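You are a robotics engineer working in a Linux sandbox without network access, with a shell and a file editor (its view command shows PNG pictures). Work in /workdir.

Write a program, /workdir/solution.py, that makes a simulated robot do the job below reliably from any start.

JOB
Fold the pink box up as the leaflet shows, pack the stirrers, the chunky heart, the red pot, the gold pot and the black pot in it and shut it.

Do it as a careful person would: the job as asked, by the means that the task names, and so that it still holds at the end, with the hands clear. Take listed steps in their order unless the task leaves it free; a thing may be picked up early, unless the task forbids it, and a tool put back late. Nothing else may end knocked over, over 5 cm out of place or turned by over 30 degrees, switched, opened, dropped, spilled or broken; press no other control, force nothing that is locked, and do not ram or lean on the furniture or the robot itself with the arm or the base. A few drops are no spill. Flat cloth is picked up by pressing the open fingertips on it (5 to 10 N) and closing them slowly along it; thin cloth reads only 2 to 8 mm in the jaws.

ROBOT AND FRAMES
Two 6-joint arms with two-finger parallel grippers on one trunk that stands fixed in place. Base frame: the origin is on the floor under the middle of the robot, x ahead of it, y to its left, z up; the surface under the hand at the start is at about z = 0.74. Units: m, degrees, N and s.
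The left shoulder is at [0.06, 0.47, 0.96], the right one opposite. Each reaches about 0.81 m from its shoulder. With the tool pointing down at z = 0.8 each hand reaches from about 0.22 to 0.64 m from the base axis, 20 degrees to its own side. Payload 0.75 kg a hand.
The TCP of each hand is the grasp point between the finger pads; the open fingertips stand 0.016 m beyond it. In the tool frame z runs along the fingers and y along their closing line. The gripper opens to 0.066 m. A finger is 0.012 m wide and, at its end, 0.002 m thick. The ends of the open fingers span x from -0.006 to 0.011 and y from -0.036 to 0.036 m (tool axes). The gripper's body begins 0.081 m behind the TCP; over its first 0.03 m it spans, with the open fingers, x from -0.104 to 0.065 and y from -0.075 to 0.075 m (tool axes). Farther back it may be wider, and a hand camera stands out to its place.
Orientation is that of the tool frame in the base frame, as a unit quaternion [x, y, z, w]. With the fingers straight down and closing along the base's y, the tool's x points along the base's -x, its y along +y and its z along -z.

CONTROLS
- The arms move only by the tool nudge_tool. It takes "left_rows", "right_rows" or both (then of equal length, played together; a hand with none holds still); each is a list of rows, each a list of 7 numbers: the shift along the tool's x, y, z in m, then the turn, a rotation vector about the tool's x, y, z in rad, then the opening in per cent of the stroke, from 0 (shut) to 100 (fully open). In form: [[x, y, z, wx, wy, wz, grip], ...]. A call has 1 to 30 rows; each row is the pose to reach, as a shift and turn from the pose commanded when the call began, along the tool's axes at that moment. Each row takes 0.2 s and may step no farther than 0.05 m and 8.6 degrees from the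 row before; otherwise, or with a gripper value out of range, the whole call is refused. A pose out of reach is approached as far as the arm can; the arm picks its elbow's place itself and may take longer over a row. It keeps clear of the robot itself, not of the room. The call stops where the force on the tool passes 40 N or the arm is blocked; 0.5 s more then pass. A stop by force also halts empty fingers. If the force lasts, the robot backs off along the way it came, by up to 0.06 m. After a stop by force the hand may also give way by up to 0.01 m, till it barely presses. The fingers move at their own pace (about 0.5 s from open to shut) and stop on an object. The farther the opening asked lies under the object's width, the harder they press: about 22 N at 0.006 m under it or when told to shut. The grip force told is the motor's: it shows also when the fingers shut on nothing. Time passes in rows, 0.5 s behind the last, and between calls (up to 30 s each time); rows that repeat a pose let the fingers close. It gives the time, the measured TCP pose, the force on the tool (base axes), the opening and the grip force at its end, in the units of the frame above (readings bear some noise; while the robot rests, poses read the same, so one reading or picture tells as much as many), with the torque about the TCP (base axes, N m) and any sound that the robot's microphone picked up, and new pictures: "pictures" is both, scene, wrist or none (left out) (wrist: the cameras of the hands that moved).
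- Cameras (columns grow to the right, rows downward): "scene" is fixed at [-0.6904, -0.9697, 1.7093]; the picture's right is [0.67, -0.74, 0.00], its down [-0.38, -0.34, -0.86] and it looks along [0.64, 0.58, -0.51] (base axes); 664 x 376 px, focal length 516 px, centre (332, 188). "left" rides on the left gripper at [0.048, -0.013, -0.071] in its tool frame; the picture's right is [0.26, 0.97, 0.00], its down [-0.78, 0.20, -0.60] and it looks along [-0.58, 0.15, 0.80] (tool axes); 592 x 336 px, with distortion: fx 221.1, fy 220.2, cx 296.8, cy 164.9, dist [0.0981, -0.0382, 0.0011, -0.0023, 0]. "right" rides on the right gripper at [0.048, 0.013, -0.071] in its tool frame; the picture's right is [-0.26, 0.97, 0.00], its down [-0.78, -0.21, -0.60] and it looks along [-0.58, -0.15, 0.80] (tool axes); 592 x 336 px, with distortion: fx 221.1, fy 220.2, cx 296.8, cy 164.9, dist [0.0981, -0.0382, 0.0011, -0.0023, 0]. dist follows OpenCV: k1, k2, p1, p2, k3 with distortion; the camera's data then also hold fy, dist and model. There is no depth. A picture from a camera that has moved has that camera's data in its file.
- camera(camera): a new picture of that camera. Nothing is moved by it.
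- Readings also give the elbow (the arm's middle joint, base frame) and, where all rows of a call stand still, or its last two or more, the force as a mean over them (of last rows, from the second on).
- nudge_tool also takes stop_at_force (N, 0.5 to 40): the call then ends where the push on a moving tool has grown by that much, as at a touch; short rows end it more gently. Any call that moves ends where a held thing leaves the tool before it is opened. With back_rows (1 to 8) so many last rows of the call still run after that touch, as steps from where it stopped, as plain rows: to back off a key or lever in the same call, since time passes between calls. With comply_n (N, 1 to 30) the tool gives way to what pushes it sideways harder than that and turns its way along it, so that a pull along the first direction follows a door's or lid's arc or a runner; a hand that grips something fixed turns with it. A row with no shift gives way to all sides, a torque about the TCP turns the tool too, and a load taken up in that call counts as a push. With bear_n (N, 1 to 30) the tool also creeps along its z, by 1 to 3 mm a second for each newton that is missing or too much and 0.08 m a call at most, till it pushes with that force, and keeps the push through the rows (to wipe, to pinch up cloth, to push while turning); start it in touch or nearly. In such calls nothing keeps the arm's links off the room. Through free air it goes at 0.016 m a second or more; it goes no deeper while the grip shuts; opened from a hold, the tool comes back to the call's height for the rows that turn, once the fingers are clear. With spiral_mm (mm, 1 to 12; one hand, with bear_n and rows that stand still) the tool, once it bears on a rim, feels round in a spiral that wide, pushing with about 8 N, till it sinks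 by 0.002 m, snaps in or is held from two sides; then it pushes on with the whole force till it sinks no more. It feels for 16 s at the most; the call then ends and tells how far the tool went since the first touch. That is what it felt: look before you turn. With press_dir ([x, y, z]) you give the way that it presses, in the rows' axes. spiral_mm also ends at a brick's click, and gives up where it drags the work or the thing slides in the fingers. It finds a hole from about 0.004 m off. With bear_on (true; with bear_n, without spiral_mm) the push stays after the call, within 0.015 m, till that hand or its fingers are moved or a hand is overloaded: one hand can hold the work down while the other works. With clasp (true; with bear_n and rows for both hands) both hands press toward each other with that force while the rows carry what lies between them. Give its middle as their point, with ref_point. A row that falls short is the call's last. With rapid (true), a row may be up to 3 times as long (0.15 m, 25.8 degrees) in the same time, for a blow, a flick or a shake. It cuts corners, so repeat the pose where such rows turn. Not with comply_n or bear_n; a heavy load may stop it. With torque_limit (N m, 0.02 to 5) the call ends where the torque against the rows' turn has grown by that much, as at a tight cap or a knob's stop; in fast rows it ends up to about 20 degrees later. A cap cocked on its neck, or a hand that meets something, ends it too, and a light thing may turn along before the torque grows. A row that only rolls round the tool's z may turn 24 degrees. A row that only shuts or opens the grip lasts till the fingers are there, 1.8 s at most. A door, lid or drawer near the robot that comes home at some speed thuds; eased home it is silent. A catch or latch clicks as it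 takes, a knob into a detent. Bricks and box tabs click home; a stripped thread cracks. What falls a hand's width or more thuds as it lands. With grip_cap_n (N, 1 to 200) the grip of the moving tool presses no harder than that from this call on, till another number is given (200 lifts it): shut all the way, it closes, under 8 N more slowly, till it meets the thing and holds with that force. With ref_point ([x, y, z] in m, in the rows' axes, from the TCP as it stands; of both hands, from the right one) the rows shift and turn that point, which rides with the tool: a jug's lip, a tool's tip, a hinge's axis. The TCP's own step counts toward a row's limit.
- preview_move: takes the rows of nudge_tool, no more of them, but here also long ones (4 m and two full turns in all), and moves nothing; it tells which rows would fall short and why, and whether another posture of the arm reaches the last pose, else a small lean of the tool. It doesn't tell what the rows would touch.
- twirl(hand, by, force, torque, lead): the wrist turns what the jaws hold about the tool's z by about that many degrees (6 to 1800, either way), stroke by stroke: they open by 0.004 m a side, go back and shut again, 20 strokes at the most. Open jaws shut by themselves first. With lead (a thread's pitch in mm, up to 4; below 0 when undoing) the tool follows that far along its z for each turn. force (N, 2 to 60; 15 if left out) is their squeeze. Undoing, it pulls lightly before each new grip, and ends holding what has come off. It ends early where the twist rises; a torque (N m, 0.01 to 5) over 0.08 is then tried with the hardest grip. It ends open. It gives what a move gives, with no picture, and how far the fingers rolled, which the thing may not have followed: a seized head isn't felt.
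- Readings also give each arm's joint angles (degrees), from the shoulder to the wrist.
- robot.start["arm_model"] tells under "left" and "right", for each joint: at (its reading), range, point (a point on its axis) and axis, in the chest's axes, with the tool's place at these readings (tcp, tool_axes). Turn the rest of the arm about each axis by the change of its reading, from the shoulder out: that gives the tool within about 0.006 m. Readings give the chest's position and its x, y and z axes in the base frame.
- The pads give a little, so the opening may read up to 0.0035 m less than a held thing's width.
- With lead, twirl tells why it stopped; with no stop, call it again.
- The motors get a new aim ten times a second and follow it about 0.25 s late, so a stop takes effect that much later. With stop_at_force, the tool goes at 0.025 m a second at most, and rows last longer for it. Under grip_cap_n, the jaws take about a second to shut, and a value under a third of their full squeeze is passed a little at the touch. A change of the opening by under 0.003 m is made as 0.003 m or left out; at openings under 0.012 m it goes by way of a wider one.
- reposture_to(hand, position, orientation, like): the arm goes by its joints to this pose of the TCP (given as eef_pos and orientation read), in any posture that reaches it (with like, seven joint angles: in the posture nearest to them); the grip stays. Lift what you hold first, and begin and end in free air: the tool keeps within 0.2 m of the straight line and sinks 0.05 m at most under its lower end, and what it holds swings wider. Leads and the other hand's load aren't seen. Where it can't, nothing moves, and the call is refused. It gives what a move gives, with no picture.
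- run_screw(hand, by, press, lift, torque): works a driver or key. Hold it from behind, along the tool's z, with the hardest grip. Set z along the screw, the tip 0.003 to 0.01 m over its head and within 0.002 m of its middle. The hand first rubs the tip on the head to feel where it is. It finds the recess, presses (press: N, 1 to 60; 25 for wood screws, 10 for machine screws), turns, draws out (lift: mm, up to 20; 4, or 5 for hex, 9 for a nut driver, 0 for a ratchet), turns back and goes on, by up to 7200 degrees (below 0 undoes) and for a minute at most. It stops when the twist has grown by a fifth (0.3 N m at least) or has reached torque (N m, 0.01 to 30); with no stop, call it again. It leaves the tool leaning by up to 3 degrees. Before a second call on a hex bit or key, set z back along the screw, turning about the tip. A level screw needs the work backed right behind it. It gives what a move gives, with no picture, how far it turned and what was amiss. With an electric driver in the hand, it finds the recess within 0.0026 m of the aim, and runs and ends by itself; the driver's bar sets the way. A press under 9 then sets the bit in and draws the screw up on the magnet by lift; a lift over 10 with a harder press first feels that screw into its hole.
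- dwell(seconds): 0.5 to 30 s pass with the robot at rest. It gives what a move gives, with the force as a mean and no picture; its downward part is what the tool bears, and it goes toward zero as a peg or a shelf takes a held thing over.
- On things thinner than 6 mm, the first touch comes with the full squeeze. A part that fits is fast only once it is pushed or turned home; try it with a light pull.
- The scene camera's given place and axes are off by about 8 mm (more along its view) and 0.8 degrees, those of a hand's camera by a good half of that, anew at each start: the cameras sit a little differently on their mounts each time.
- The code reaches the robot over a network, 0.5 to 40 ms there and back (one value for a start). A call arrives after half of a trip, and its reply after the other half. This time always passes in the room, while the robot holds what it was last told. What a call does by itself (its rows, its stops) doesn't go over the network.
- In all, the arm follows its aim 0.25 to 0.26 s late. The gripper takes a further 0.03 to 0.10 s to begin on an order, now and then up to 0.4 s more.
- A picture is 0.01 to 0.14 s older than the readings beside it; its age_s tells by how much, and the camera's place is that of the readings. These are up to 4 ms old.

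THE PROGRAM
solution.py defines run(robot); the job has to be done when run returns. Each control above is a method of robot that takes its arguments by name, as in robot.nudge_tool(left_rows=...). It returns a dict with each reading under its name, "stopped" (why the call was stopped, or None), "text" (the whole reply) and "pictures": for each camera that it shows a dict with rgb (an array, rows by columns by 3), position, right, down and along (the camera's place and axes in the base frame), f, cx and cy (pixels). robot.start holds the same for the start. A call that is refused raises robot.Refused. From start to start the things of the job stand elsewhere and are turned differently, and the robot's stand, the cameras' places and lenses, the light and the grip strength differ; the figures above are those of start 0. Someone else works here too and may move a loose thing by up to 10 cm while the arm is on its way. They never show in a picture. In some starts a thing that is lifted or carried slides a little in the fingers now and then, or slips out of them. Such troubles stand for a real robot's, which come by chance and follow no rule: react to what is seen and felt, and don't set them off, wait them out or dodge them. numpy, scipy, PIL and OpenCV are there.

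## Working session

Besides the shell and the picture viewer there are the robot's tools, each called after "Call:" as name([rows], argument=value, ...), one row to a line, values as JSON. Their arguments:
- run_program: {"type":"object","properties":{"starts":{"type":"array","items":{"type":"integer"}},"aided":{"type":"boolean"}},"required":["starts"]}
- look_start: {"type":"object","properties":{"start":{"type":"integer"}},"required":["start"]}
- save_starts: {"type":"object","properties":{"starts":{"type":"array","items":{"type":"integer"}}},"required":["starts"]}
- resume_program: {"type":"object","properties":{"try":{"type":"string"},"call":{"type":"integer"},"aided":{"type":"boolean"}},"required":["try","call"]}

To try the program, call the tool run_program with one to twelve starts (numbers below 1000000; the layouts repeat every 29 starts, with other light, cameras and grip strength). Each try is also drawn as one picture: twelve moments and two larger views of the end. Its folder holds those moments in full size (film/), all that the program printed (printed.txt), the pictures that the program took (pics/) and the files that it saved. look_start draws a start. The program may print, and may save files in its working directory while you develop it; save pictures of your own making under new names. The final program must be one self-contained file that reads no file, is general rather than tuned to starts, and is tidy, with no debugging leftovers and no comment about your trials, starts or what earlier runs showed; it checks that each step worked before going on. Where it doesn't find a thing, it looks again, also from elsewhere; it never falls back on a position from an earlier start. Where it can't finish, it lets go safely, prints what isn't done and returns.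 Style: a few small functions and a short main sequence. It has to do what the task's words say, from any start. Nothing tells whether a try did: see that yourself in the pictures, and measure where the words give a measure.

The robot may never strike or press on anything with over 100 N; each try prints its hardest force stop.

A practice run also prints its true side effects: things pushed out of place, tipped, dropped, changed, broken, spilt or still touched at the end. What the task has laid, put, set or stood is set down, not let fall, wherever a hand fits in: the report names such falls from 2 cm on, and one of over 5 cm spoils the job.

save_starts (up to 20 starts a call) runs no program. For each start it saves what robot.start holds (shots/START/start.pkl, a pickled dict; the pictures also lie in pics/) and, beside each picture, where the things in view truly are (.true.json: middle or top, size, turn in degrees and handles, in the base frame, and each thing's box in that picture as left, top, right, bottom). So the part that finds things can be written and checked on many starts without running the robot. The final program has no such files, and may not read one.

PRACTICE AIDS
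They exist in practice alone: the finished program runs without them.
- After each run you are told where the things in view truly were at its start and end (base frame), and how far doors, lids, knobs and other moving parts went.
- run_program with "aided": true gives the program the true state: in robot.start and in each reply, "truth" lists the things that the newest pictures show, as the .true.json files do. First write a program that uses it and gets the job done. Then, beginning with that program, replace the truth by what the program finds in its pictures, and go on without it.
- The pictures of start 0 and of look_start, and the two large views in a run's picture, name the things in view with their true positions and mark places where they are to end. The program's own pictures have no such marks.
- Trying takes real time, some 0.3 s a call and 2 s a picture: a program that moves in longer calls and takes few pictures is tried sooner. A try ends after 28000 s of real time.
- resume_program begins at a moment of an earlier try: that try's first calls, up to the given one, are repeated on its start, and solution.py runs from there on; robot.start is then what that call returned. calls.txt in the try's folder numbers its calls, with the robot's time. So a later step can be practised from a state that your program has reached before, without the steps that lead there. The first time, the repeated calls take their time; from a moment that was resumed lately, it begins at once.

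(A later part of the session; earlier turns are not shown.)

```bash
cd /workdir && ls v3 && wc v3/* && cat v3/3_fold.py
```

```text
1_arms.py
2_see.py
3_fold.py
4_pack.py
5_shut.py
dev.py
devrun.py
  417  2173 16631 v3/1_arms.py
  459  2997 23315 v3/2_see.py
  418  2531 20189 v3/3_fold.py
  237  1681 12855 v3/4_pack.py
  141   837  6709 v3/5_shut.py
   70   325  4648 v3/dev.py
  114   749  6199 v3/devrun.py
 1856 11293 90546 total
# ---------------------------------------------------------------------------------------------------- creasing flaps

# spots on each crease at which the right hand may stand astride it
STANCES = {"right side": [(0.0965, 0), (0.0965, 0.04), (0.0965, 0.07)], "left side": [(-0.0965, 0.04), (-0.0965, 0.07)],
           "right lid wing": [(0.0924, 0.22)], "left lid wing": [(-0.0924, 0.24)],
           "lid flap": [(0, 0.3005)], "wall top": [(0, -0.1444)]}


class Straddle:
    """The right hand astride a flap: one finger stands on the panel beside the crease, the other beyond the flap's edge."""

    def __init__(self, rig, frame, name):
        outward = PANELS[name].outward
        self.rig, self.arm, self.side = rig, rig.right, np.sign(outward @ (Y - X))
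        self.width = 0.0494 if name == "wall top" else PANELS[name].width
        self.floor, self.inside, self.press = CARD, 0.009, 0
        stances = [frame @ pose(rz(np.arctan2(-outward[1], -outward[0])), [*spot, 0]) for spot in STANCES[name]]
        self.ease, self.frame = best([(self.room(T) - 0.06 * i, T) for i, T in enumerate(stances)])

    def at(self, lean, gap, height=0.0, further=0.0):
        """The hand with its standing finger `inside` the crease, or a little further."""
        tip = [self.inside + further, 0, self.floor + height + 0.002 * np.sin(np.radians(max(lean, 0)))]
        return hand_at(self.frame, tip, slant(X, -lean), self.side * X, self.side * gap / 2)

    def room(self, stance):
        """How well, up to 1, a stance keeps the arm from being stretched and the hand from the robot's stand."""
        self.frame = stance
        poses = self.at(0, STROKE, 0.075), self.at(-2.5, STROKE), self.at(44, 0.045)
        elbow = min(self.arm.motors(T)[2] if self.arm.reaches(T) else -9 for T in poses)
        return min(1, (elbow - 0.35) / 0.35, (poses[0][0, 3] - 0.255) / 0.02)

    def most_lean(self):
        return next((lean for lean in range(44, 12, -4) if self.arm.reaches(self.at(lean, 0.02, further=0.004))), 12)

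    def push(self):
        """The push of the standing finger, eased where the reading nears the robot's limit or has passed it."""
        self.press *= 0.8 if np.linalg.norm(self.arm.force) > 31 or "its limit" in self.rig.stopped else 1
        return -self.press * Z

    def seat(self, rest, press, inside):
        """Stands one finger on the panel and closes the other on the flap's edge; gives how far that stands out."""
        rig, arm, lean = self.rig, self.arm, -2.5 if rest < 4 else -1.0
        span = self.width * np.cos(np.radians(rest))
        self.press, self.inside = press, min(inside, max(STROKE - span - 0.008, (STROKE - span) * 0.55))
        wide = min(STROKE, span + self.inside + 0.01)
        rig.swing(arm, self.at(lean, wide, 0.075), gap=wide)
        rig.go(arm, self.at(lean, wide, 0.012))
        rig.go(arm, self.at(lean, wide), speed=0.006, push=-5 * Z)
        self.floor = arm.tip(self.frame, self.side * wide / 2)[2]
        rig.go(arm, *[self.at(lean, wide)] * 2, push=-press * Z)
        gaps = np.linspace(wide, span + self.inside - 0.002, 4)[1:]
        rig.go(arm, *[self.at(lean, gap) for gap in gaps], gap=gaps, grip_cap_n=10)
        tru(rig, f"   seat floor {self.floor * 1e3:.1f} gap {arm.gap * 1e3:.1f}/{(span + self.inside) * 1e3:.1f} {arm.squeeze}")  # DEV
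        return span

    def stroke(self, rest, top):
        """Rolls the hand about the standing finger, so that the other one lifts the flap's edge by friction."""
        rig, arm = self.rig, self.arm
        span = self.seat(rest, 25, 0.009)
        rig.go(arm, arm.aim, gap=span - 0.006)
        for lean in np.arange(12, min(top, self.most_lean()) + 1, 8):
            rig.go(arm, self.at(lean, arm.gap, further=0.002), gap=arm.gap - 0.008, speed=0.006, push=self.push(),
                   grip_cap_n=11 - 0.13 * lean)
            if arm.squeeze < 1:
                break
        if arm.squeeze > 0.5:
            rig.wait(7)
        tru(rig, f"   stroke {lean} {arm.squeeze}")  # DEV
        self.leave(lean)

    def opening(self, angle, lean):
        """The gap at which the outer finger holds the flap at an angle, by its face or by its tip."""
        angle, lean = np.radians([angle, lean])
        rise, tilt = CARD / 2 + 0.002 * np.sin(lean), angle - lean
        face = self.width * np.cos(tilt) + CARD / 2 * np.sin(tilt) + self.inside * np.cos(lean) - rise * np.sin(lean)
        if angle <= np.pi / 2:
            return face
        return max(face, (CARD / 2 + self.inside * np.sin(angle) + rise * np.cos(angle)) / np.sin(tilt))

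    def turn_over(self, rest, top):
        """Closes on a flap that is well up and rolls it over, then holds it till the crease has set."""
        self.seat(rest, 20, 0.04)
        top = min(top, 70 + 2600 * self.inside)
        upright = min(90, top - 10)
        angles = np.r_[np.linspace(rest, upright, 4)[1:], np.linspace(upright, top, 7)[1:]]
        leans = np.interp(angles, [min(70, rest), 130], [-1, min(40, self.most_lean())])
        gaps = np.array([self.opening(*state) for state in zip(angles, leans)])
        for part in np.split(np.arange(9), [3, 5, 7]):
            self.rig.insist(self.arm, *[self.at(leans[i], gaps[i]) for i in part], gap=gaps[part] - 0.0015, speed=0.005,
                            push=self.push(), grip_cap_n=14)
        self.rig.wait(9)
        tru(self.rig, f"   over {top:.0f} {self.arm.squeeze}")  # DEV
        self.leave(leans[-1])

    def leave(self, lean):
        """Opens the hand fully, so that the flap springs back clear of it, and takes it up."""
        rig, arm = self.rig, self.arm
        rig.go(arm, *[self.at(lean, arm.gap)] * 2, gap=arm.gap, push=-8 * Z)
        rig.go(arm, self.at(0.3 * lean, STROKE, 0.002), gap=[STROKE], speed=0.008, push=0 * Z)
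        rig.go(arm, self.at(0, STROKE, 0.08))


def crease(rig, box, name, goal, top):
    """Bends a flap, as far as `top` degrees, until it springs back to no less than the goal."""
    rest, tipped = box.angles.get(name, 0), box.tipped()
    for slack in np.arange(-5, 6).clip(0):
        frame = box.look(rig.right, CREASE_VIEWS[name], *either(name, np.arange(rest, max(0.7 * top, rest + 1), 15)))
        rest = box.angles[name]
        if rest >= goal - slack:
            return
        if box.tipped() != tipped:
            raise Trouble("the box has rocked over")
        if rest > 33:
            Straddle(rig, frame, name).turn_over(rest, top)
        else:
            Straddle(rig, frame, name).stroke(max(rest, 0), min(top, 44))
    raise Trouble(f"the {name} does not stay folded")


def handiest_wall(box):
    """The side whose wall is up and that lies best for the right hand."""
    return max(SIDE, key=lambda s: (box.angles.get(f"{SIDE[s]} side", 0) > 55, s * (box.place[0, 3] - 0.355)))


def slide_box(rig, box, x, y, tipped=False):
    """Slides the box, squared up, to a place by one of its raised side walls; gives its frame there.

    With its back wall up the box rests either on its base or, `tipped`, on its lid."""
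    arm, goal = rig.right, flat(x, y, np.pi)
    for _ in range(4):
        back = box.angles.get("back wall")
        postures = [{"tipped": state, "back wall": back} for state in (False, True) if back]
        frame = box.look(arm, CREASE_VIEWS[f"{SIDE[handiest_wall(box)]} side"], *postures)
        distance, turn = apart(box.place, goal)
        if distance < 0.008 and turn < 0.06 and box.tipped() == tipped:
            return frame
        s, before = handiest_wall(box), tray(box.angles)
        grip = hand_at(np.eye(4), [s * 0.0965, 0.03, 0.026], -Z, X)
        overhang = 0.051 * np.cos(np.radians(box.angles[f"{SIDE[s]} side"]))
        astride = frame @ before @ shifted(grip, s * X * max(overhang - 0.018, 0))
        rig.swing(arm, raised(astride, 0.07), gap=0.054)
        rig.go(arm, astride)
        rig.go(arm, frame @ before @ grip, gap=0, grip_cap_n=200)
        box.angles["tipped"] = tipped
        after = tray(box.angles)
        way = [blend(frame, goal @ inv(box.place) @ frame, t) @ blend(before, after, t) for t in (0.2, 0.4, 0.6, 0.8, 1, 1)]
        rig.go(arm, *[T @ grip for T in way], speed=0.015)
        box.place = laid_flat(arm.aim @ inv(after @ grip))
        rig.go(arm, arm.aim, gap=0.045)
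        rig.go(arm, raised(arm.aim, 0.07))
    raise Trouble("the box does not slide to its place")


def pin(rig, arm, frame, spot, toward, lean, force):
    """Holds the box down with the fingertips."""
    def at(height):
        return hand_at(frame, [*spot, height], slant(toward, lean), -Y)

    rig.swing(arm, at(0.1), gap=0)
    rig.go(arm, at(0.015))
    rig.go(arm, at(CARD), speed=0.006, push=-5 * Z)
    rig.go(arm, *[at(arm.tip(frame)[2])] * 2, push=-force * Z)


def unpin(rig, arm):
    rig.go(arm, raised(arm.aim, 0.003), push=0 * Z)
    rig.go(arm, raised(arm.aim @ pose(p=-0.06 * Z), 0.045))


# ---------------------------------------------------------------------------------------------------------- the tray

def raise_sides(rig, box):
    """Creases the side wall that is easier to get at, and the other one after sliding the box to a good place."""
    first = max(SIDE, key=lambda s: Straddle(rig, box.place, f"{SIDE[s]} side").ease)
    goals, tops, places = {1: 72, -1: 81}, {1: 127, -1: 142}, {1: 0.394, -1: 0.345}
    crease(rig, box, f"{SIDE[first]} side", 62, tops[first])
    for s in (-first, first):
        if box.angles.get(f"{SIDE[s]} side", 0) < goals[s]:
            slide_box(rig, box, places[s], -0.2)
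            crease(rig, box, f"{SIDE[s]} side", goals[s], tops[s])
    slide_box(rig, box, 0.36, -0.2)


def swing_ear(rig, frame, s, t, leaning, rest, top=148):
    """Pinches an ear from above, sets its leaning wall upright and swings it about its crease."""
    def at(angle, side, wall=88.0, height=0.028):
        root = [s * (0.0965 + 0.04 * np.cos(np.radians(wall))), t * 0.0832, 0]
        return hand_at(frame @ pose(rz(s * t * np.radians(angle)), root), [0, t * 0.034, height], -Z, side * X)

    arm = rig.right
    side = min((1, -1), key=lambda side: abs(arm.motors(arm.within_reach(at((rest + top) / 2, side)))[5]))
    rig.swing(arm, at(rest, side, leaning, 0.09), gap=0.034)
    rig.go(arm, at(rest, side, leaning))
    rig.go(arm, at(rest, side), gap=0, grip_cap_n=200)
    rig.go(arm, *[at(angle, side) for angle in np.linspace(rest, top, 13)], speed=0.012)
    rig.wait(8)
    rig.go(arm, *[at(angle, side) for angle in np.linspace(top, 0.6 * top, 5)[1:]])
    rig.go(arm, at(0.6 * top, side, leaning), gap=0.02)
    rig.go(arm, raised(arm.aim, 0.07))


def fold_ear(rig, box, frame, s, t):
    """Folds one ear in till it stays; gives the box's frame as last seen."""
    name = f"{SIDE[s]} {END[t]} ear"
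    for _ in range(3):
        swing_ear(rig, frame, s, t, box.angles[f"{SIDE[s]} side"], box.angles.get(name, 0))
        box.angles[name] = 86
        frame = box.look(rig.right, TRAY_VIEW, *either(name, (0, 30, 60, 86)))
        if box.angles[name] > 76:
            return frame
    raise Trouble(f"the {name} does not stay folded")


def fold_ears(rig, box):
    for s in (-1, 1):
        frame = box.look(rig.right, TRAY_VIEW)
        pin(rig, rig.left, frame, (-s * 0.075, -0.183), Y, 35, 12)
        for t in (-s, s):
            frame = fold_ear(rig, box, frame, s, t)
        unpin(rig, rig.left)
    rig.park(rig.left)


def lift_front(rig, frame):
    """The left hand slips a finger under the inner wall's lifted edge and pushes the front wall upright."""
    def through(*spots, **options):
        rig.go(rig.left, *[hand_at(frame, [0, y, z], slant(Y, 40), -Y, STROKE / 2) for y, z in spots], **options)

    through((-0.215, 0.1), (-0.215, 0.012), gap=STROKE)
    through((-0.208, 0.002), (-0.188, 0.002), speed=0.004)
    through((-0.178, 0.012), (-0.164, 0.025), (-0.14, 0.035), (-0.115, 0.038), (-0.1, 0.04), (-0.0845, 0.04), speed=0.003)
    rig.wait(8)
    tru(rig, "   front held")  # DEV
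    through((-0.12, 0.04), (-0.19, 0.06), (-0.2, 0.13))


def raise_front(rig, box):
    for _ in range(3):
        crease(rig, box, "wall top", 9, 36)
        pin(rig, rig.right, box.place, (0, 0.03), -Y, 25, 22)
        lift_front(rig, box.look(rig.left, FRONT_VIEW))
        unpin(rig, rig.right)
        rig.park(rig.left)
        box.look(rig.right, CREASE_VIEWS["wall top"], *either("front wall", (0, 20, 40, 55)))
        if box.angles["front wall"] > 35:
            return
    raise Trouble("the front wall does not stay up")


def hold_near_wall(rig, frame):
    """The right hand stands the near side wall up, as a stop for the front wall, and presses the box down by it."""
    grip = hand_at(frame @ pose(ry(np.radians(3)), [0.0965, 0, 0]), [0, 0.04, 0.022], slant(-Y, 8), -X)
    rig.swing(rig.right, raised(grip, 0.08), gap=0.054)
    rig.go(rig.right, grip)
    rig.go(rig.right, grip, gap=0, grip_cap_n=200)
    rig.press(rig.right, -15 * Z)


def astride_front(frame, inward, height, lean, gap):
    """The left hand with its leading fingertip inside the front crease and above the table, all in mm."""
    tilt = rx(np.radians(lean))
    return hand_at(frame, [-0.07, inward / 1000 - 0.0865, height / 1000], tilt @ slant(-X, 10), tilt @ -Y, -gap / 2000)


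def roll_over(rig, frame, hooked):
    """The left hand's leading finger lays the inner wall over and down while the other one backs the front wall.

    An inner wall that is `hooked` over already is taken from above. The hand ends pinching both walls; this tells
    whether they lie together."""
    def through(*steps, push=0, speed=0.003):
        for step in steps:
            rig.insist(arm, astride_front(frame, *step), gap=[step[3] / 1000], speed=speed, push=-push * Z)
        tru(rig, f"   roll {steps[-1][:2]} {(arm.tip(frame, -arm.gap / 2)[1:] * 1e3 + [86.5, 0]).round()} {arm.gap} {arm.squeeze} {arm.force}")  # DEV

    arm = rig.left
    if hooked:
        rig.swing(arm, astride_front(frame, -15, 140, 38, 66), gap=STROKE)
        through((-15, 78, 38, 66), (30, 76, 38, 66), (44, 72, 34, 58), speed=0.006)
    else:
        rig.swing(arm, astride_front(frame, -92, 140, 25, 60), gap=0.06)
        through((-92, 76, 25, 60), (-70, 76, 25, 60), (-45, 84, 25, 60), (-14, 94, 25, 60), speed=0.02)
        through((5, 94, 25, 60), (22, 88, 25, 60), (33, 76, 25, 60))
    through((35, 62, 25, 54), (34, 50, 25, 45), push=10)
    for push in (10, 16, 22):
        through((33, 34, 22, 40), (33, 33, 22, 40), push=push)
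        if arm.tip(frame, -arm.gap / 2)[2] < 0.038:
            break
    through((31, 22, 14, 35), (26, 15, 8, 29), (15, 13, 0, 18), push=4)
    for lift in (0, 3, 6):
        rig.insist(arm, astride_front(frame, 8, 13, 0, 9), rows=3, gap=0, grip_cap_n=200, push=lift * Z)
        rig.wait(4)
        tru(rig, f"   pinched {arm.gap} {arm.tip(frame)}")  # DEV
        if arm.gap < 0.011:
            return True
    return False


def seat_tabs(rig, pinch, top):
    """Under the right hand's press, the left hand's pinch slides the tabs over their slots and lets them drop in."""
    rig.insist(rig.left, pinch, rows=4, gap=0)
    for force in (8, 0, -6):
        rig.insist(rig.right, top, rows=4, push=-force * Z)
        if rig.left.gap < 0.0089:
            break
    rig.insist(rig.right, top, rows=4, push=-31 * Z)
    rig.insist(rig.left, pinch, rows=5, gap=0.014)


def press_tabs(rig, frame):
    """The right hand presses on the double wall's ridge, which it finds by how deep it sinks, till both tabs click."""
    def top(height):
        return hand_at(frame, [0.08, ridge, height], slant(-Y, 20) + slant(-X, 18) + Z, -X - 0.4 * Y)

    left, right = rig.arms
    pinch, ridge = left.aim, -0.0815
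    rig.swing(right, top(0.08), gap=0)
    for _ in range(8):
        rig.insist(right, top(0.064), push=0 * Z)
        rig.insist(left, pinch, rows=3, gap=0.013, push=0 * Z)
        st(rig, frame, "loose")  # DEV
        for force in (4, 16, 30):
            rig.insist(right, top(0.055), rows=4, push=-force * Z)
        st(rig, frame, "pressed")  # DEV
        _, y, z = right.tip(frame)
        if z < 0.048:
            rig.insist(right, raised(right.tool(), 0.068 - z), push=0 * Z)
        else:
            seat_tabs(rig, pinch, top(0.055))
            st(rig, frame, "open")  # DEV
            if rig.clicks >= 2:
                rig.insist(left, pinch, gap=0.02)
                rig.insist(right, top(0.053), rows=4, push=-33 * Z)
                st(rig, frame, "free")  # DEV
                break
        if z < 0.0535:
            ridge += -0.0025 if y > ridge + 0.006 else 0.002
    unpin(rig, right)


def roll_inner_wall(rig, box):
    closed = {"front wall": 90, "wall top": 92, "inner wall": 87, "left side": 90, "right side": 90}
    sprung = [{"front wall": 53, "wall top": top, "inner wall": inner, "left side": 77, "right side": 77}
              for top, inner in ((15, 0), (40, 12), (45, 35), (40, 65))]
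    for _ in range(3):
        frame = slide_box(rig, box, 0.386, -0.075)
        hold_near_wall(rig, frame)
        hooked = box.angles["wall top"] + box.angles.get("inner wall", 0) > 45
        pinched = roll_over(rig, box.look(rig.left, FRONT_VIEW, {"right side": 87}), hooked)
        rig.go(rig.right, rig.right.aim, gap=0.04, push=0 * Z)
        rig.go(rig.right, raised(rig.right.aim, 0.1))
        if pinched:
            press_tabs(rig, frame)
        rig.go(rig.left, rig.left.aim, gap=0.05)
        rig.park(rig.left)
        box.look(rig.right, CREASE_VIEWS["wall top"], closed, *sprung)
        if rig.clicks >= 2 and box.angles["front wall"] > 82:
            box.angles.update(closed)
            return
    raise Trouble("the inner wall's tabs do not click home")


# ----------------------------------------------------------------------------------------- the back wall and the lid

def on_lid(back, lid, along, out=0.0, flap=None):
    """The point (Y, z) on the lid or its flap, `out` beyond its middle plane, for the given angles of the creases."""
    lengths = np.array([0.0512, along] if flap is None else [0.0512, 0.1628, along])
    a = np.radians(np.cumsum([back, lid, flap][:len(lengths)]))
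    return 0.0865 + lengths @ np.cos(a) + out * np.sin(a[-1]), CARD / 2 + lengths @ np.sin(a) - out * np.cos(a[-1])


def lift_lid(rig, frame):
    """The right hand slips a finger under the flap's lifted edge and raises the lid till the back wall is upright."""
    def at(y, z, lean=52):
        return hand_at(frame, [0, y, z], slant(-Y, lean), -Y, -STROKE / 2)

    def under(back, lid):
        return at(*on_lid(back, lid, 0.15, CARD / 2), min(52, 66 - 0.45 * back))

    arm = rig.right
    rig.swing(arm, at(0.365, 0.08), gap=STROKE)
    rig.go(arm, at(0.365, 0.014))
    rig.go(arm, at(0.35, 0.007), at(0.33, 0.007), speed=0.004)
    sl(rig, frame)  # DEV
    rig.go(arm, at(0.305, 0.02), under(4, 10), under(14, 12), speed=0.003)
    sl(rig, frame)  # DEV
    rig.go(arm, *[under(back, 12) for back in np.linspace(20, 90, 8)], speed=0.008)
    sl(rig, frame)  # DEV
    rig.wait(8)
    rig.go(arm, under(78, 6), under(62, 2), under(46, 0), under(30, 0), speed=0.012)
    rig.go(arm, at(0.33, 0.13), at(0.36, 0.22, 45))


def raise_back(rig, box):
    for _ in range(4):
        flap = box.angles.get("lid flap", 0)
        box.look(rig.right, LID_VIEW, *[{"back wall": back, "lid flap": flap} for back in range(0, 50, 7)])
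        if box.angles["back wall"] > 30:
            return
        crease(rig, box, "lid flap", 20, 44)
        pin(rig, rig.left, box.place, (-0.025, -0.015), Y - 0.4 * X, 27, 22)
        lift_lid(rig, box.look(rig.right, CREASE_VIEWS["lid flap"]))
        box.angles["back wall"] = 37
        unpin(rig, rig.left)
        rig.park(rig.left)
    raise Trouble("the back wall does not stay up")


def crease_lid(rig, box):
    """Creases the lid's wings and flap with the box tipped onto its lid, so that the table backs it."""
    slide_box(rig, box, 0.386, -0.075, tipped=True)
    crease(rig, box, "left lid wing", 87, 152)
    slide_box(rig, box, 0.404, -0.08, tipped=True)
    crease(rig, box, "right lid wing", 87, 152)
    crease(rig, box, "lid flap", 50, 103)
    slide_box(rig, box, 0.372, -0.07)
    rig.park(rig.right)
```

```bash
cd /workdir && cat v3/1_arms.py
```

```text
"""Folds the pink box, packs five things in it and shuts it.

Both arms are first calibrated on the flat blank. From then on a model of the box is fitted to the hand cameras'
pictures before and after each step, and a step that has not worked is done again.

The box's frame lies on the table under the middle of its base, with X toward its right side and Y toward its lid.
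"""
from contextlib import suppress

import cv2
import numpy as np
from scipy import ndimage
from scipy.spatial import cKDTree
from scipy.spatial.transform import Rotation

TABLE = 0.74
X, Y, Z = np.eye(3)


class Trouble(Exception):
    """A step cannot be carried out."""


# ---------------------------------------------------------------------------------------------------------- geometry

def unit(v):
    return np.asarray(v, float) / np.linalg.norm(v)


def rotmat(v):
    return cv2.Rodrigues(np.asarray(v, float))[0]


def rotvec(R):
    return Rotation.from_matrix(R).as_rotvec()


def rx(angle):
    return rotmat(angle * X)


def ry(angle):
    return rotmat(angle * Y)


def rz(angle):
    return rotmat(angle * Z)


def pose(R=np.eye(3), p=(0, 0, 0)):
    T = np.eye(4)
    T[:3, :3], T[:3, 3] = R, p
    return T


def inv(T):
    return pose(T[:3, :3].T, -T[:3, :3].T @ T[:3, 3])


def apply(T, pts):
    return np.asarray(pts, float) @ T[:3, :3].T + T[:3, 3]


def twist(x):
    return pose(rotmat(x[:3]), x[3:6])


def shifted(T, shift):
    return pose(T[:3, :3], T[:3, 3] + shift)


def raised(T, height):
    return shifted(T, height * Z)


def flat(x, y, yaw):
    """A place on the table."""
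    return pose(rz(yaw), [x, y, TABLE])


def laid_flat(T):
    return flat(T[0, 3], T[1, 3], np.arctan2(T[1, 0], T[0, 0]))


def slid(T, x):
    """The place after a shift and a turn in its own plane."""
    return T @ pose(rz(x[2]), [x[0], x[1], 0])


def blend(A, B, t):
    return pose(A[:3, :3] @ rotmat(t * rotvec(A[:3, :3].T @ B[:3, :3])), A[:3, 3] + t * (B[:3, 3] - A[:3, 3]))


def apart(A, B):
    """The distance and the angle between two poses."""
    return np.linalg.norm(A[:3, 3] - B[:3, 3]), np.linalg.norm(rotvec(A[:3, :3].T @ B[:3, :3]))


def subdivide(ways, step, turn):
    """Marks (leg, fraction) that cut lists of poses into steps of at most the given length and turn."""
    marks = []
    for i, legs in enumerate(zip(*[zip(way, way[1:]) for way in ways])):
        count = int(max(max(d / step, a / turn) for d, a in (apart(*leg) for leg in legs))) + 1
        marks += [(i, (k + 1) / count) for k in range(count)]
    return marks


def along_lines(lines, spacing):
    """Points spread over line segments, with the segments' directions."""
    pts, directions = [], []
    for a, b in lines:
        count = int(np.linalg.norm(b - a) / spacing) - 1
        pts += [a + (b - a) * (i + 1) / (count + 1) for i in range(count)]
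        directions += [unit(b - a)] * count
    return np.array(pts), np.array(directions)


def solve(residuals, spread, scale, start, rounds=5):
    """Robust least squares with a normal prior of the given spread around zero."""
    x = np.array(start, float)
    for _ in range(rounds):
        r = residuals(x)
        J = np.column_stack([(residuals(x + 1e-3 * step) - r) * 1e3 for step in np.diag(spread)])
        z = x / spread
        for _ in range(6):
            w = 0.25 / (scale**2 + (r + J @ (z - x / spread))**2)
            z = np.linalg.solve(J.T @ (w[:, None] * J) + np.eye(len(x)), J.T @ (w * (J @ (x / spread) - r)))
        settled, x = np.abs(z - x / spread).max() < 0.02, z * spread
        if settled:
            break
    return x


# -------------------------------------------------------------------------------------------------------- kinematics

SIGN = {"left": -1.0, "right": 1.0}
SHOULDER = {hand: np.array([0.06, -0.47 * sign, 0.96]) for hand, sign in SIGN.items()}
UPPER, UPPER_LEAN, FORE, HAND = np.hypot(0.0594, 0.3), np.arctan2(0.0594, 0.3), 0.3, 0.2
TOOL_AXES = np.array([[0, 0, 1.0], [0, 1, 0], [-1, 0, 0]])
LIMITS = np.radians([[-175, 175], [-104, 70], [2, 178], [-168, 168], [-105, 126], [-168, 168]])
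COMPLIANCE = np.array([0.007, 0.0038, 0.0044, 0.025, 0.027, 0.05])
FRICTION = np.radians([0.27, 0.53, 0.46, 0.15, 0.15, 0.3])
STROKE = 0.066
TIP = np.array([0.004, 0.0, 0.016])


def fk(hand, q):
    s = SIGN[hand]
    R = rz(s * q[0])
    elbow = SHOULDER[hand] + R @ ry(q[1] + UPPER_LEAN)[:, 2] * UPPER
    R = R @ ry(q[1] + q[2] - np.pi / 2)
    wrist = elbow + R[:, 0] * FORE
    R = R @ rx(s * q[3]) @ ry(q[4]) @ rx(s * q[5])
    return pose(R @ TOOL_AXES, wrist + R[:, 0] * HAND)


def ik(hand, T):
    """The joint angles for a pose of the tool, or None where it is too far away."""
    s, wrist = SIGN[hand], T[:3, 3] - HAND * T[:3, 2] - SHOULDER[hand]
    d = np.linalg.norm(wrist)
    if d > UPPER + FORE - 1e-4:
        return None
    yaw, line = np.arctan2(wrist[1], wrist[0]), np.arctan2(np.hypot(wrist[0], wrist[1]), wrist[2])
    upper = line - np.arccos((UPPER**2 + d * d - FORE**2) / (2 * UPPER * d)) - UPPER_LEAN
    fore = line + np.arccos((FORE**2 + d * d - UPPER**2) / (2 * FORE * d))
    M = (rz(yaw) @ ry(fore - np.pi / 2)).T @ T[:3, :3] @ TOOL_AXES.T
    roll, pitch, spin = np.arctan2(M[1, 0], -M[2, 0]), np.arccos(np.clip(M[0, 0], -1, 1)), np.arctan2(M[0, 1], M[0, 2])
    return np.array([s * yaw, upper, fore - upper, s * roll, pitch, s * spin])


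def levers(q):
    """How far the upper arm, the forearm and the hand stand out from the vertical."""
    fore = np.sin(q[1] + q[2])
    return np.sin(q[1] + UPPER_LEAN), fore, fore * np.cos(q[4]) + np.cos(q[1] + q[2]) * np.sin(q[4]) * np.cos(q[3])


def droop(q):
    """How far the soft joints hang below their command."""
    upper, fore, hand = levers(q)
    wrist = fore * np.cos(q[3]) * np.cos(q[4]) + np.cos(q[1] + q[2]) * np.sin(q[4])
    return np.radians([0, 0.78 * upper + 0.62 * fore + 0.18 * hand, 0.69 * fore,
                       -0.7 * fore * np.sin(q[4]) * np.sin(q[3]), 0.33 * wrist, 0])


def give(hand, q, force):
    """How far the command has to lead the joints for the fingertips to push with a force."""
    if not force.any():
        return 0.0
    tip = apply(fk(hand, q), TIP)
    return COMPLIANCE * [(apply(fk(hand, q + 1e-6 * e), TIP) - tip) @ force * 1e6 for e in np.eye(6)]


def true_joints(q, error):
    """Where the joints truly stand at a reading, given their offsets and the sag of the links."""
    upper, fore, hand = levers(q)
    return q + error[:6] + [0, error[6] * (0.5 * upper + 0.5 * fore - 0.8), error[7] * (fore - 0.9), 0, error[8] * hand, 0]


def camera_pose(pic):
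    u, _, vt = np.linalg.svd(np.column_stack([pic["right"], pic["down"], pic["along"]]))
    return pose(u @ vt, pic["position"])


# -------------------------------------------------------------------------------------------------------- hand poses

def down(yaw, pitch=0.0, roll=0.0):
    """The hand pointing down and facing the azimuth `yaw`; `pitch` tilts its fingers that way."""
    return rz(np.radians(yaw)) @ ry(-np.radians(pitch)) @ rx(np.radians(roll)) @ np.diag([-1.0, 1, -1])


def slant(toward, degrees):
    """Down, leaning so that the tip goes toward a level direction."""
    a = np.radians(degrees)
    return np.sin(a) * unit([toward[0], toward[1], 0]) - np.cos(a) * Z


def hand_at(frame, tip, pointing, closing, offset=0.0):
    """The tool's pose that puts a fingertip, `offset` along the closing line from the middle, on a point of a frame."""
    z = unit(pointing)
    y = unit(closing - z * np.dot(closing, z))
    R = np.column_stack([np.cross(y, z), y, z])
    return frame @ pose(R, np.asarray(tip, float) - R @ (TIP + offset * Y))


PARK = {"left": pose(down(-45), [0.3, 0.27, 0.98]), "right": pose(down(45), [0.3, -0.3, 1.0])}


# -------------------------------------------------------------------------------------------------------------- arms

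class Arm:
    """One arm: its calibration, its last reading, the true pose that it aims at and the command that was sent for it.

    `error` holds six joint offsets, three sags and the six errors of the camera's mount; `balance` its colour gains."""

    def __init__(self, hand, start):
        self.hand, self.error, self.balance = hand, np.zeros(15), np.ones(3)
        self.grip, self.push = STROKE, np.zeros(3)
        self.note(start)
        self.reset()
        self.mount = inv(self.read) @ camera_pose(start["pictures"][hand])

    def note(self, reply):
        turn = Rotation.from_quat(reply[f"{self.hand}_orientation"]).as_matrix()
        self.read = pose(turn, reply[f"{self.hand}_eef_pos"])
        self.q = np.radians(np.delete(reply[f"{self.hand}_joint angles"], 2))
        self.gap, self.squeeze = reply[f"{self.hand}_finger_gap"], reply[f"{self.hand}_gripper_force"]
        self.force = np.array(reply[f"{self.hand}_contact_force"])

    def reset(self):
        """Takes the last reading for the aim and for a guess at the command."""
        self.aim, self.aim_q, self.lead = self.tool(), self.q, np.zeros(6)
        self.command, self.in_step = self.read, False

    def correction(self, q, error):
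        return fk(self.hand, true_joints(q, error)) @ inv(fk(self.hand, q))

    def tool(self):
        return self.correction(self.q, self.error) @ self.read

    def tip(self, frame, offset=0.0):
        return apply(inv(frame) @ self.tool(), TIP + offset * Y)

    def motors(self, T):
        """The readings at which the tool truly has a pose, or None."""
        q = ik(self.hand, T)
        return q if q is None else 2 * q - self.error[:6] - true_joints(q - self.error[:6], self.error)

    def reaches(self, T, margin=0.04, elbow=0.3):
        q = self.motors(T)
        if q is None:
            return False
        return bool(np.all((q > LIMITS[:, 0] + margin) & (q < LIMITS[:, 1] - margin)) and q[2] > elbow and q[4] > 0.12)

    def at_ease(self, T):
        return self.reaches(T, elbow=0.52)

    def within_reach(self, T):
        """The pose, drawn back toward the shoulder till the arm reaches it with ease."""
        for _ in range(40):
            if self.at_ease(T):
                break
            T = shifted(T, 0.01 * unit((SHOULDER[self.hand] - T[:3, 3]) * [1, 1, 0]))
        return T

    def must_reach(self, path):
        if not all(self.reaches(T, 0.0) for T in path):
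            raise Trouble(f"the {self.hand} arm does not reach {path[-1][:3, 3].round(3)}")

    def way_to(self, T):
        """Poses on the way to a pose, with the wrist rolling the way that its stop allows."""
        self.must_reach([T])
        roll = SIGN[self.hand] * (self.motors(T)[5] - self.aim_q[5])
        return [blend(self.aim @ pose(rz(roll)), T, t) @ pose(rz(roll * (t - 1))) for t in np.linspace(0, 1, 9)[1:]]

    def commands(self, path, push):
        """The commands for a path of true poses, leading each joint by its friction and its load."""
        commands, before = [], self.push
        self.push = before if push is None else np.array(push, float)
        for i, T in enumerate(path):
            q = self.motors(T)
            self.lead = np.clip(self.lead + (q - self.aim_q) / np.radians(0.15), -1, 1)
            self.aim, self.aim_q = T, q
            force = before + (self.push - before) * (i + 1) / len(path)
            commands.append(fk(self.hand, q + self.lead * FRICTION - droop(q) + give(self.hand, q, force)))
        return commands

    def rows(self, plan):
        """The rows of one call for a list of (command, opening)."""
        steps = [(inv(self.command) @ T, np.clip(100 * gap / STROKE, 0, 100)) for T, gap in plan]
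        self.command, self.grip = plan[-1]
        return [np.r_[step[:3, 3], rotvec(step[:3, :3]), opening].tolist() for step, opening in steps]


class Rig:
    """The robot with both arms."""

    def __init__(self, robot):
        self.robot, self.clicks, self.stopped = robot, 0, ""
        self.left, self.right = self.arms = [Arm(hand, robot.start) for hand in SIGN]
        self.regain(self.arms)

    def call(self, name, **args):
        reply = getattr(self.robot, name)(**args)
        self.clicks += str(reply.get("heard")).count("click")
        for arm in self.arms:
            if f"{arm.hand}_eef_pos" in reply:
                arm.note(reply)
        return reply

    def look(self, arm):
        return View(self.call("camera", camera=arm.hand)["pictures"][arm.hand], arm)

    def hold(self, arm):
        """Commands the joints to stay where they are, which makes the command known; in a tight spot that is refused."""
        arm.reset()
        T = fk(arm.hand, arm.q - droop(arm.q))
        with suppress(self.robot.Refused):
            self.call("reposture_to", hand=arm.hand, position=T[:3, 3].tolist(),
                      orientation=Rotation.from_matrix(T[:3, :3]).as_quat().tolist(),
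                      like=np.degrees(np.insert(arm.q, 2, 0)).tolist())
            arm.command, arm.in_step = T, True

    def regain(self, halted, others=()):
        """Sets the commands anew after a stop. The halted hands cease to push, the others push again."""
        for arm in self.arms:
            if arm in halted or arm in others:
                self.hold(arm)
        for arm in halted:
            arm.push = np.zeros(3)
        for arm in others:
            if arm.push.any():
                self.press(arm, arm.push)

    def wait(self, seconds):
        stopped = self.call("dwell", seconds=seconds)["stopped"]
        if stopped:
            self.regain([arm for arm in self.arms if arm.hand in stopped], self.arms)

    def send(self, plans, **options):
        """Plays equally long lists of (command, opening), one for each arm; tells whether they ran to their end."""
        ways = {arm: [arm.command] + [T for T, _ in plan] for arm, plan in plans.items()}
        marks = subdivide(ways.values(), 0.048, 0.145)
        self.stopped = ""
        for first in range(0, len(marks), 30):
            rows = {f"{arm.hand}_rows": arm.rows([(blend(ways[arm][i], plan[i][0], t), plan[i][1])
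                                                  for i, t in marks[first:first + 30]]) for arm, plan in plans.items()}
            reply = self.call("nudge_tool", **rows, **options)
            if reply["stopped"] or "out of reach" in reply["text"]:
                self.regain(plans, self.arms if reply["stopped"] else ())
                self.stopped = reply["stopped"] or ""
                return False
        return True

    def move(self, paths, gaps=None, pushes=None, speed=0.03, **options):
        """Leads arms through equally long lists of true poses, at most `speed` metres a row.

        An arm's opening is one value or one for each pose; its push grows evenly to the given force."""
        ways = {arm: [arm.aim, *path] for arm, path in paths.items()}
        marks = subdivide(ways.values(), min(speed, 0.034), min(0.115, 8 * speed))
        paths, plans = {arm: [blend(way[i], way[i + 1], t) for i, t in marks] for arm, way in ways.items()}, {}
        for arm, path in paths.items():
            arm.must_reach(path)
        for arm, path in paths.items():
            gap = (gaps or {}).get(arm, arm.grip)
            openings = [arm.grip, *gap] if np.ndim(gap) else [gap] * len(ways[arm])
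            openings = np.interp([i + t for i, t in marks], range(len(openings)), openings)
            plans[arm] = list(zip(arm.commands(path, (pushes or {}).get(arm)), openings))
        return self.send(plans, **options)

    def go(self, arm, *poses, gap=None, push=None, **options):
        return self.move({arm: poses}, None if gap is None else {arm: gap}, {arm: push}, **options)

    def insist(self, arm, *poses, rows=1, **options):
        """Goes through poses, or stays at one for some rows, also if card that slides in the fingers ends the call."""
        for _ in range(5):
            self.go(arm, *poses * rows, **options)
            if "left the tool" not in self.stopped:
                return

    def swing(self, arm, T, **options):
        """Goes to a pose in free air."""
        if not arm.in_step:
            self.hold(arm)
        self.go(arm, *arm.way_to(T), **options)
        if apart(arm.tool(), T)[0] > 0.009: log("OFF", self.robot.n, arm.hand, (arm.tool() - T)[:3, 3])  # DEV

    def press(self, arm, force):
        self.go(arm, arm.aim, arm.aim, push=force)

    def park(self, arm):
        """Takes a hand up and aside."""
        if apart(arm.aim, PARK[arm.hand])[0] > 0.05:
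            if arm.aim[2, 3] < TABLE + 0.12:
                self.go(arm, arm.within_reach(raised(arm.aim, TABLE + 0.13 - arm.aim[2, 3])), push=0 * Z)
            self.swing(arm, PARK[arm.hand])
```

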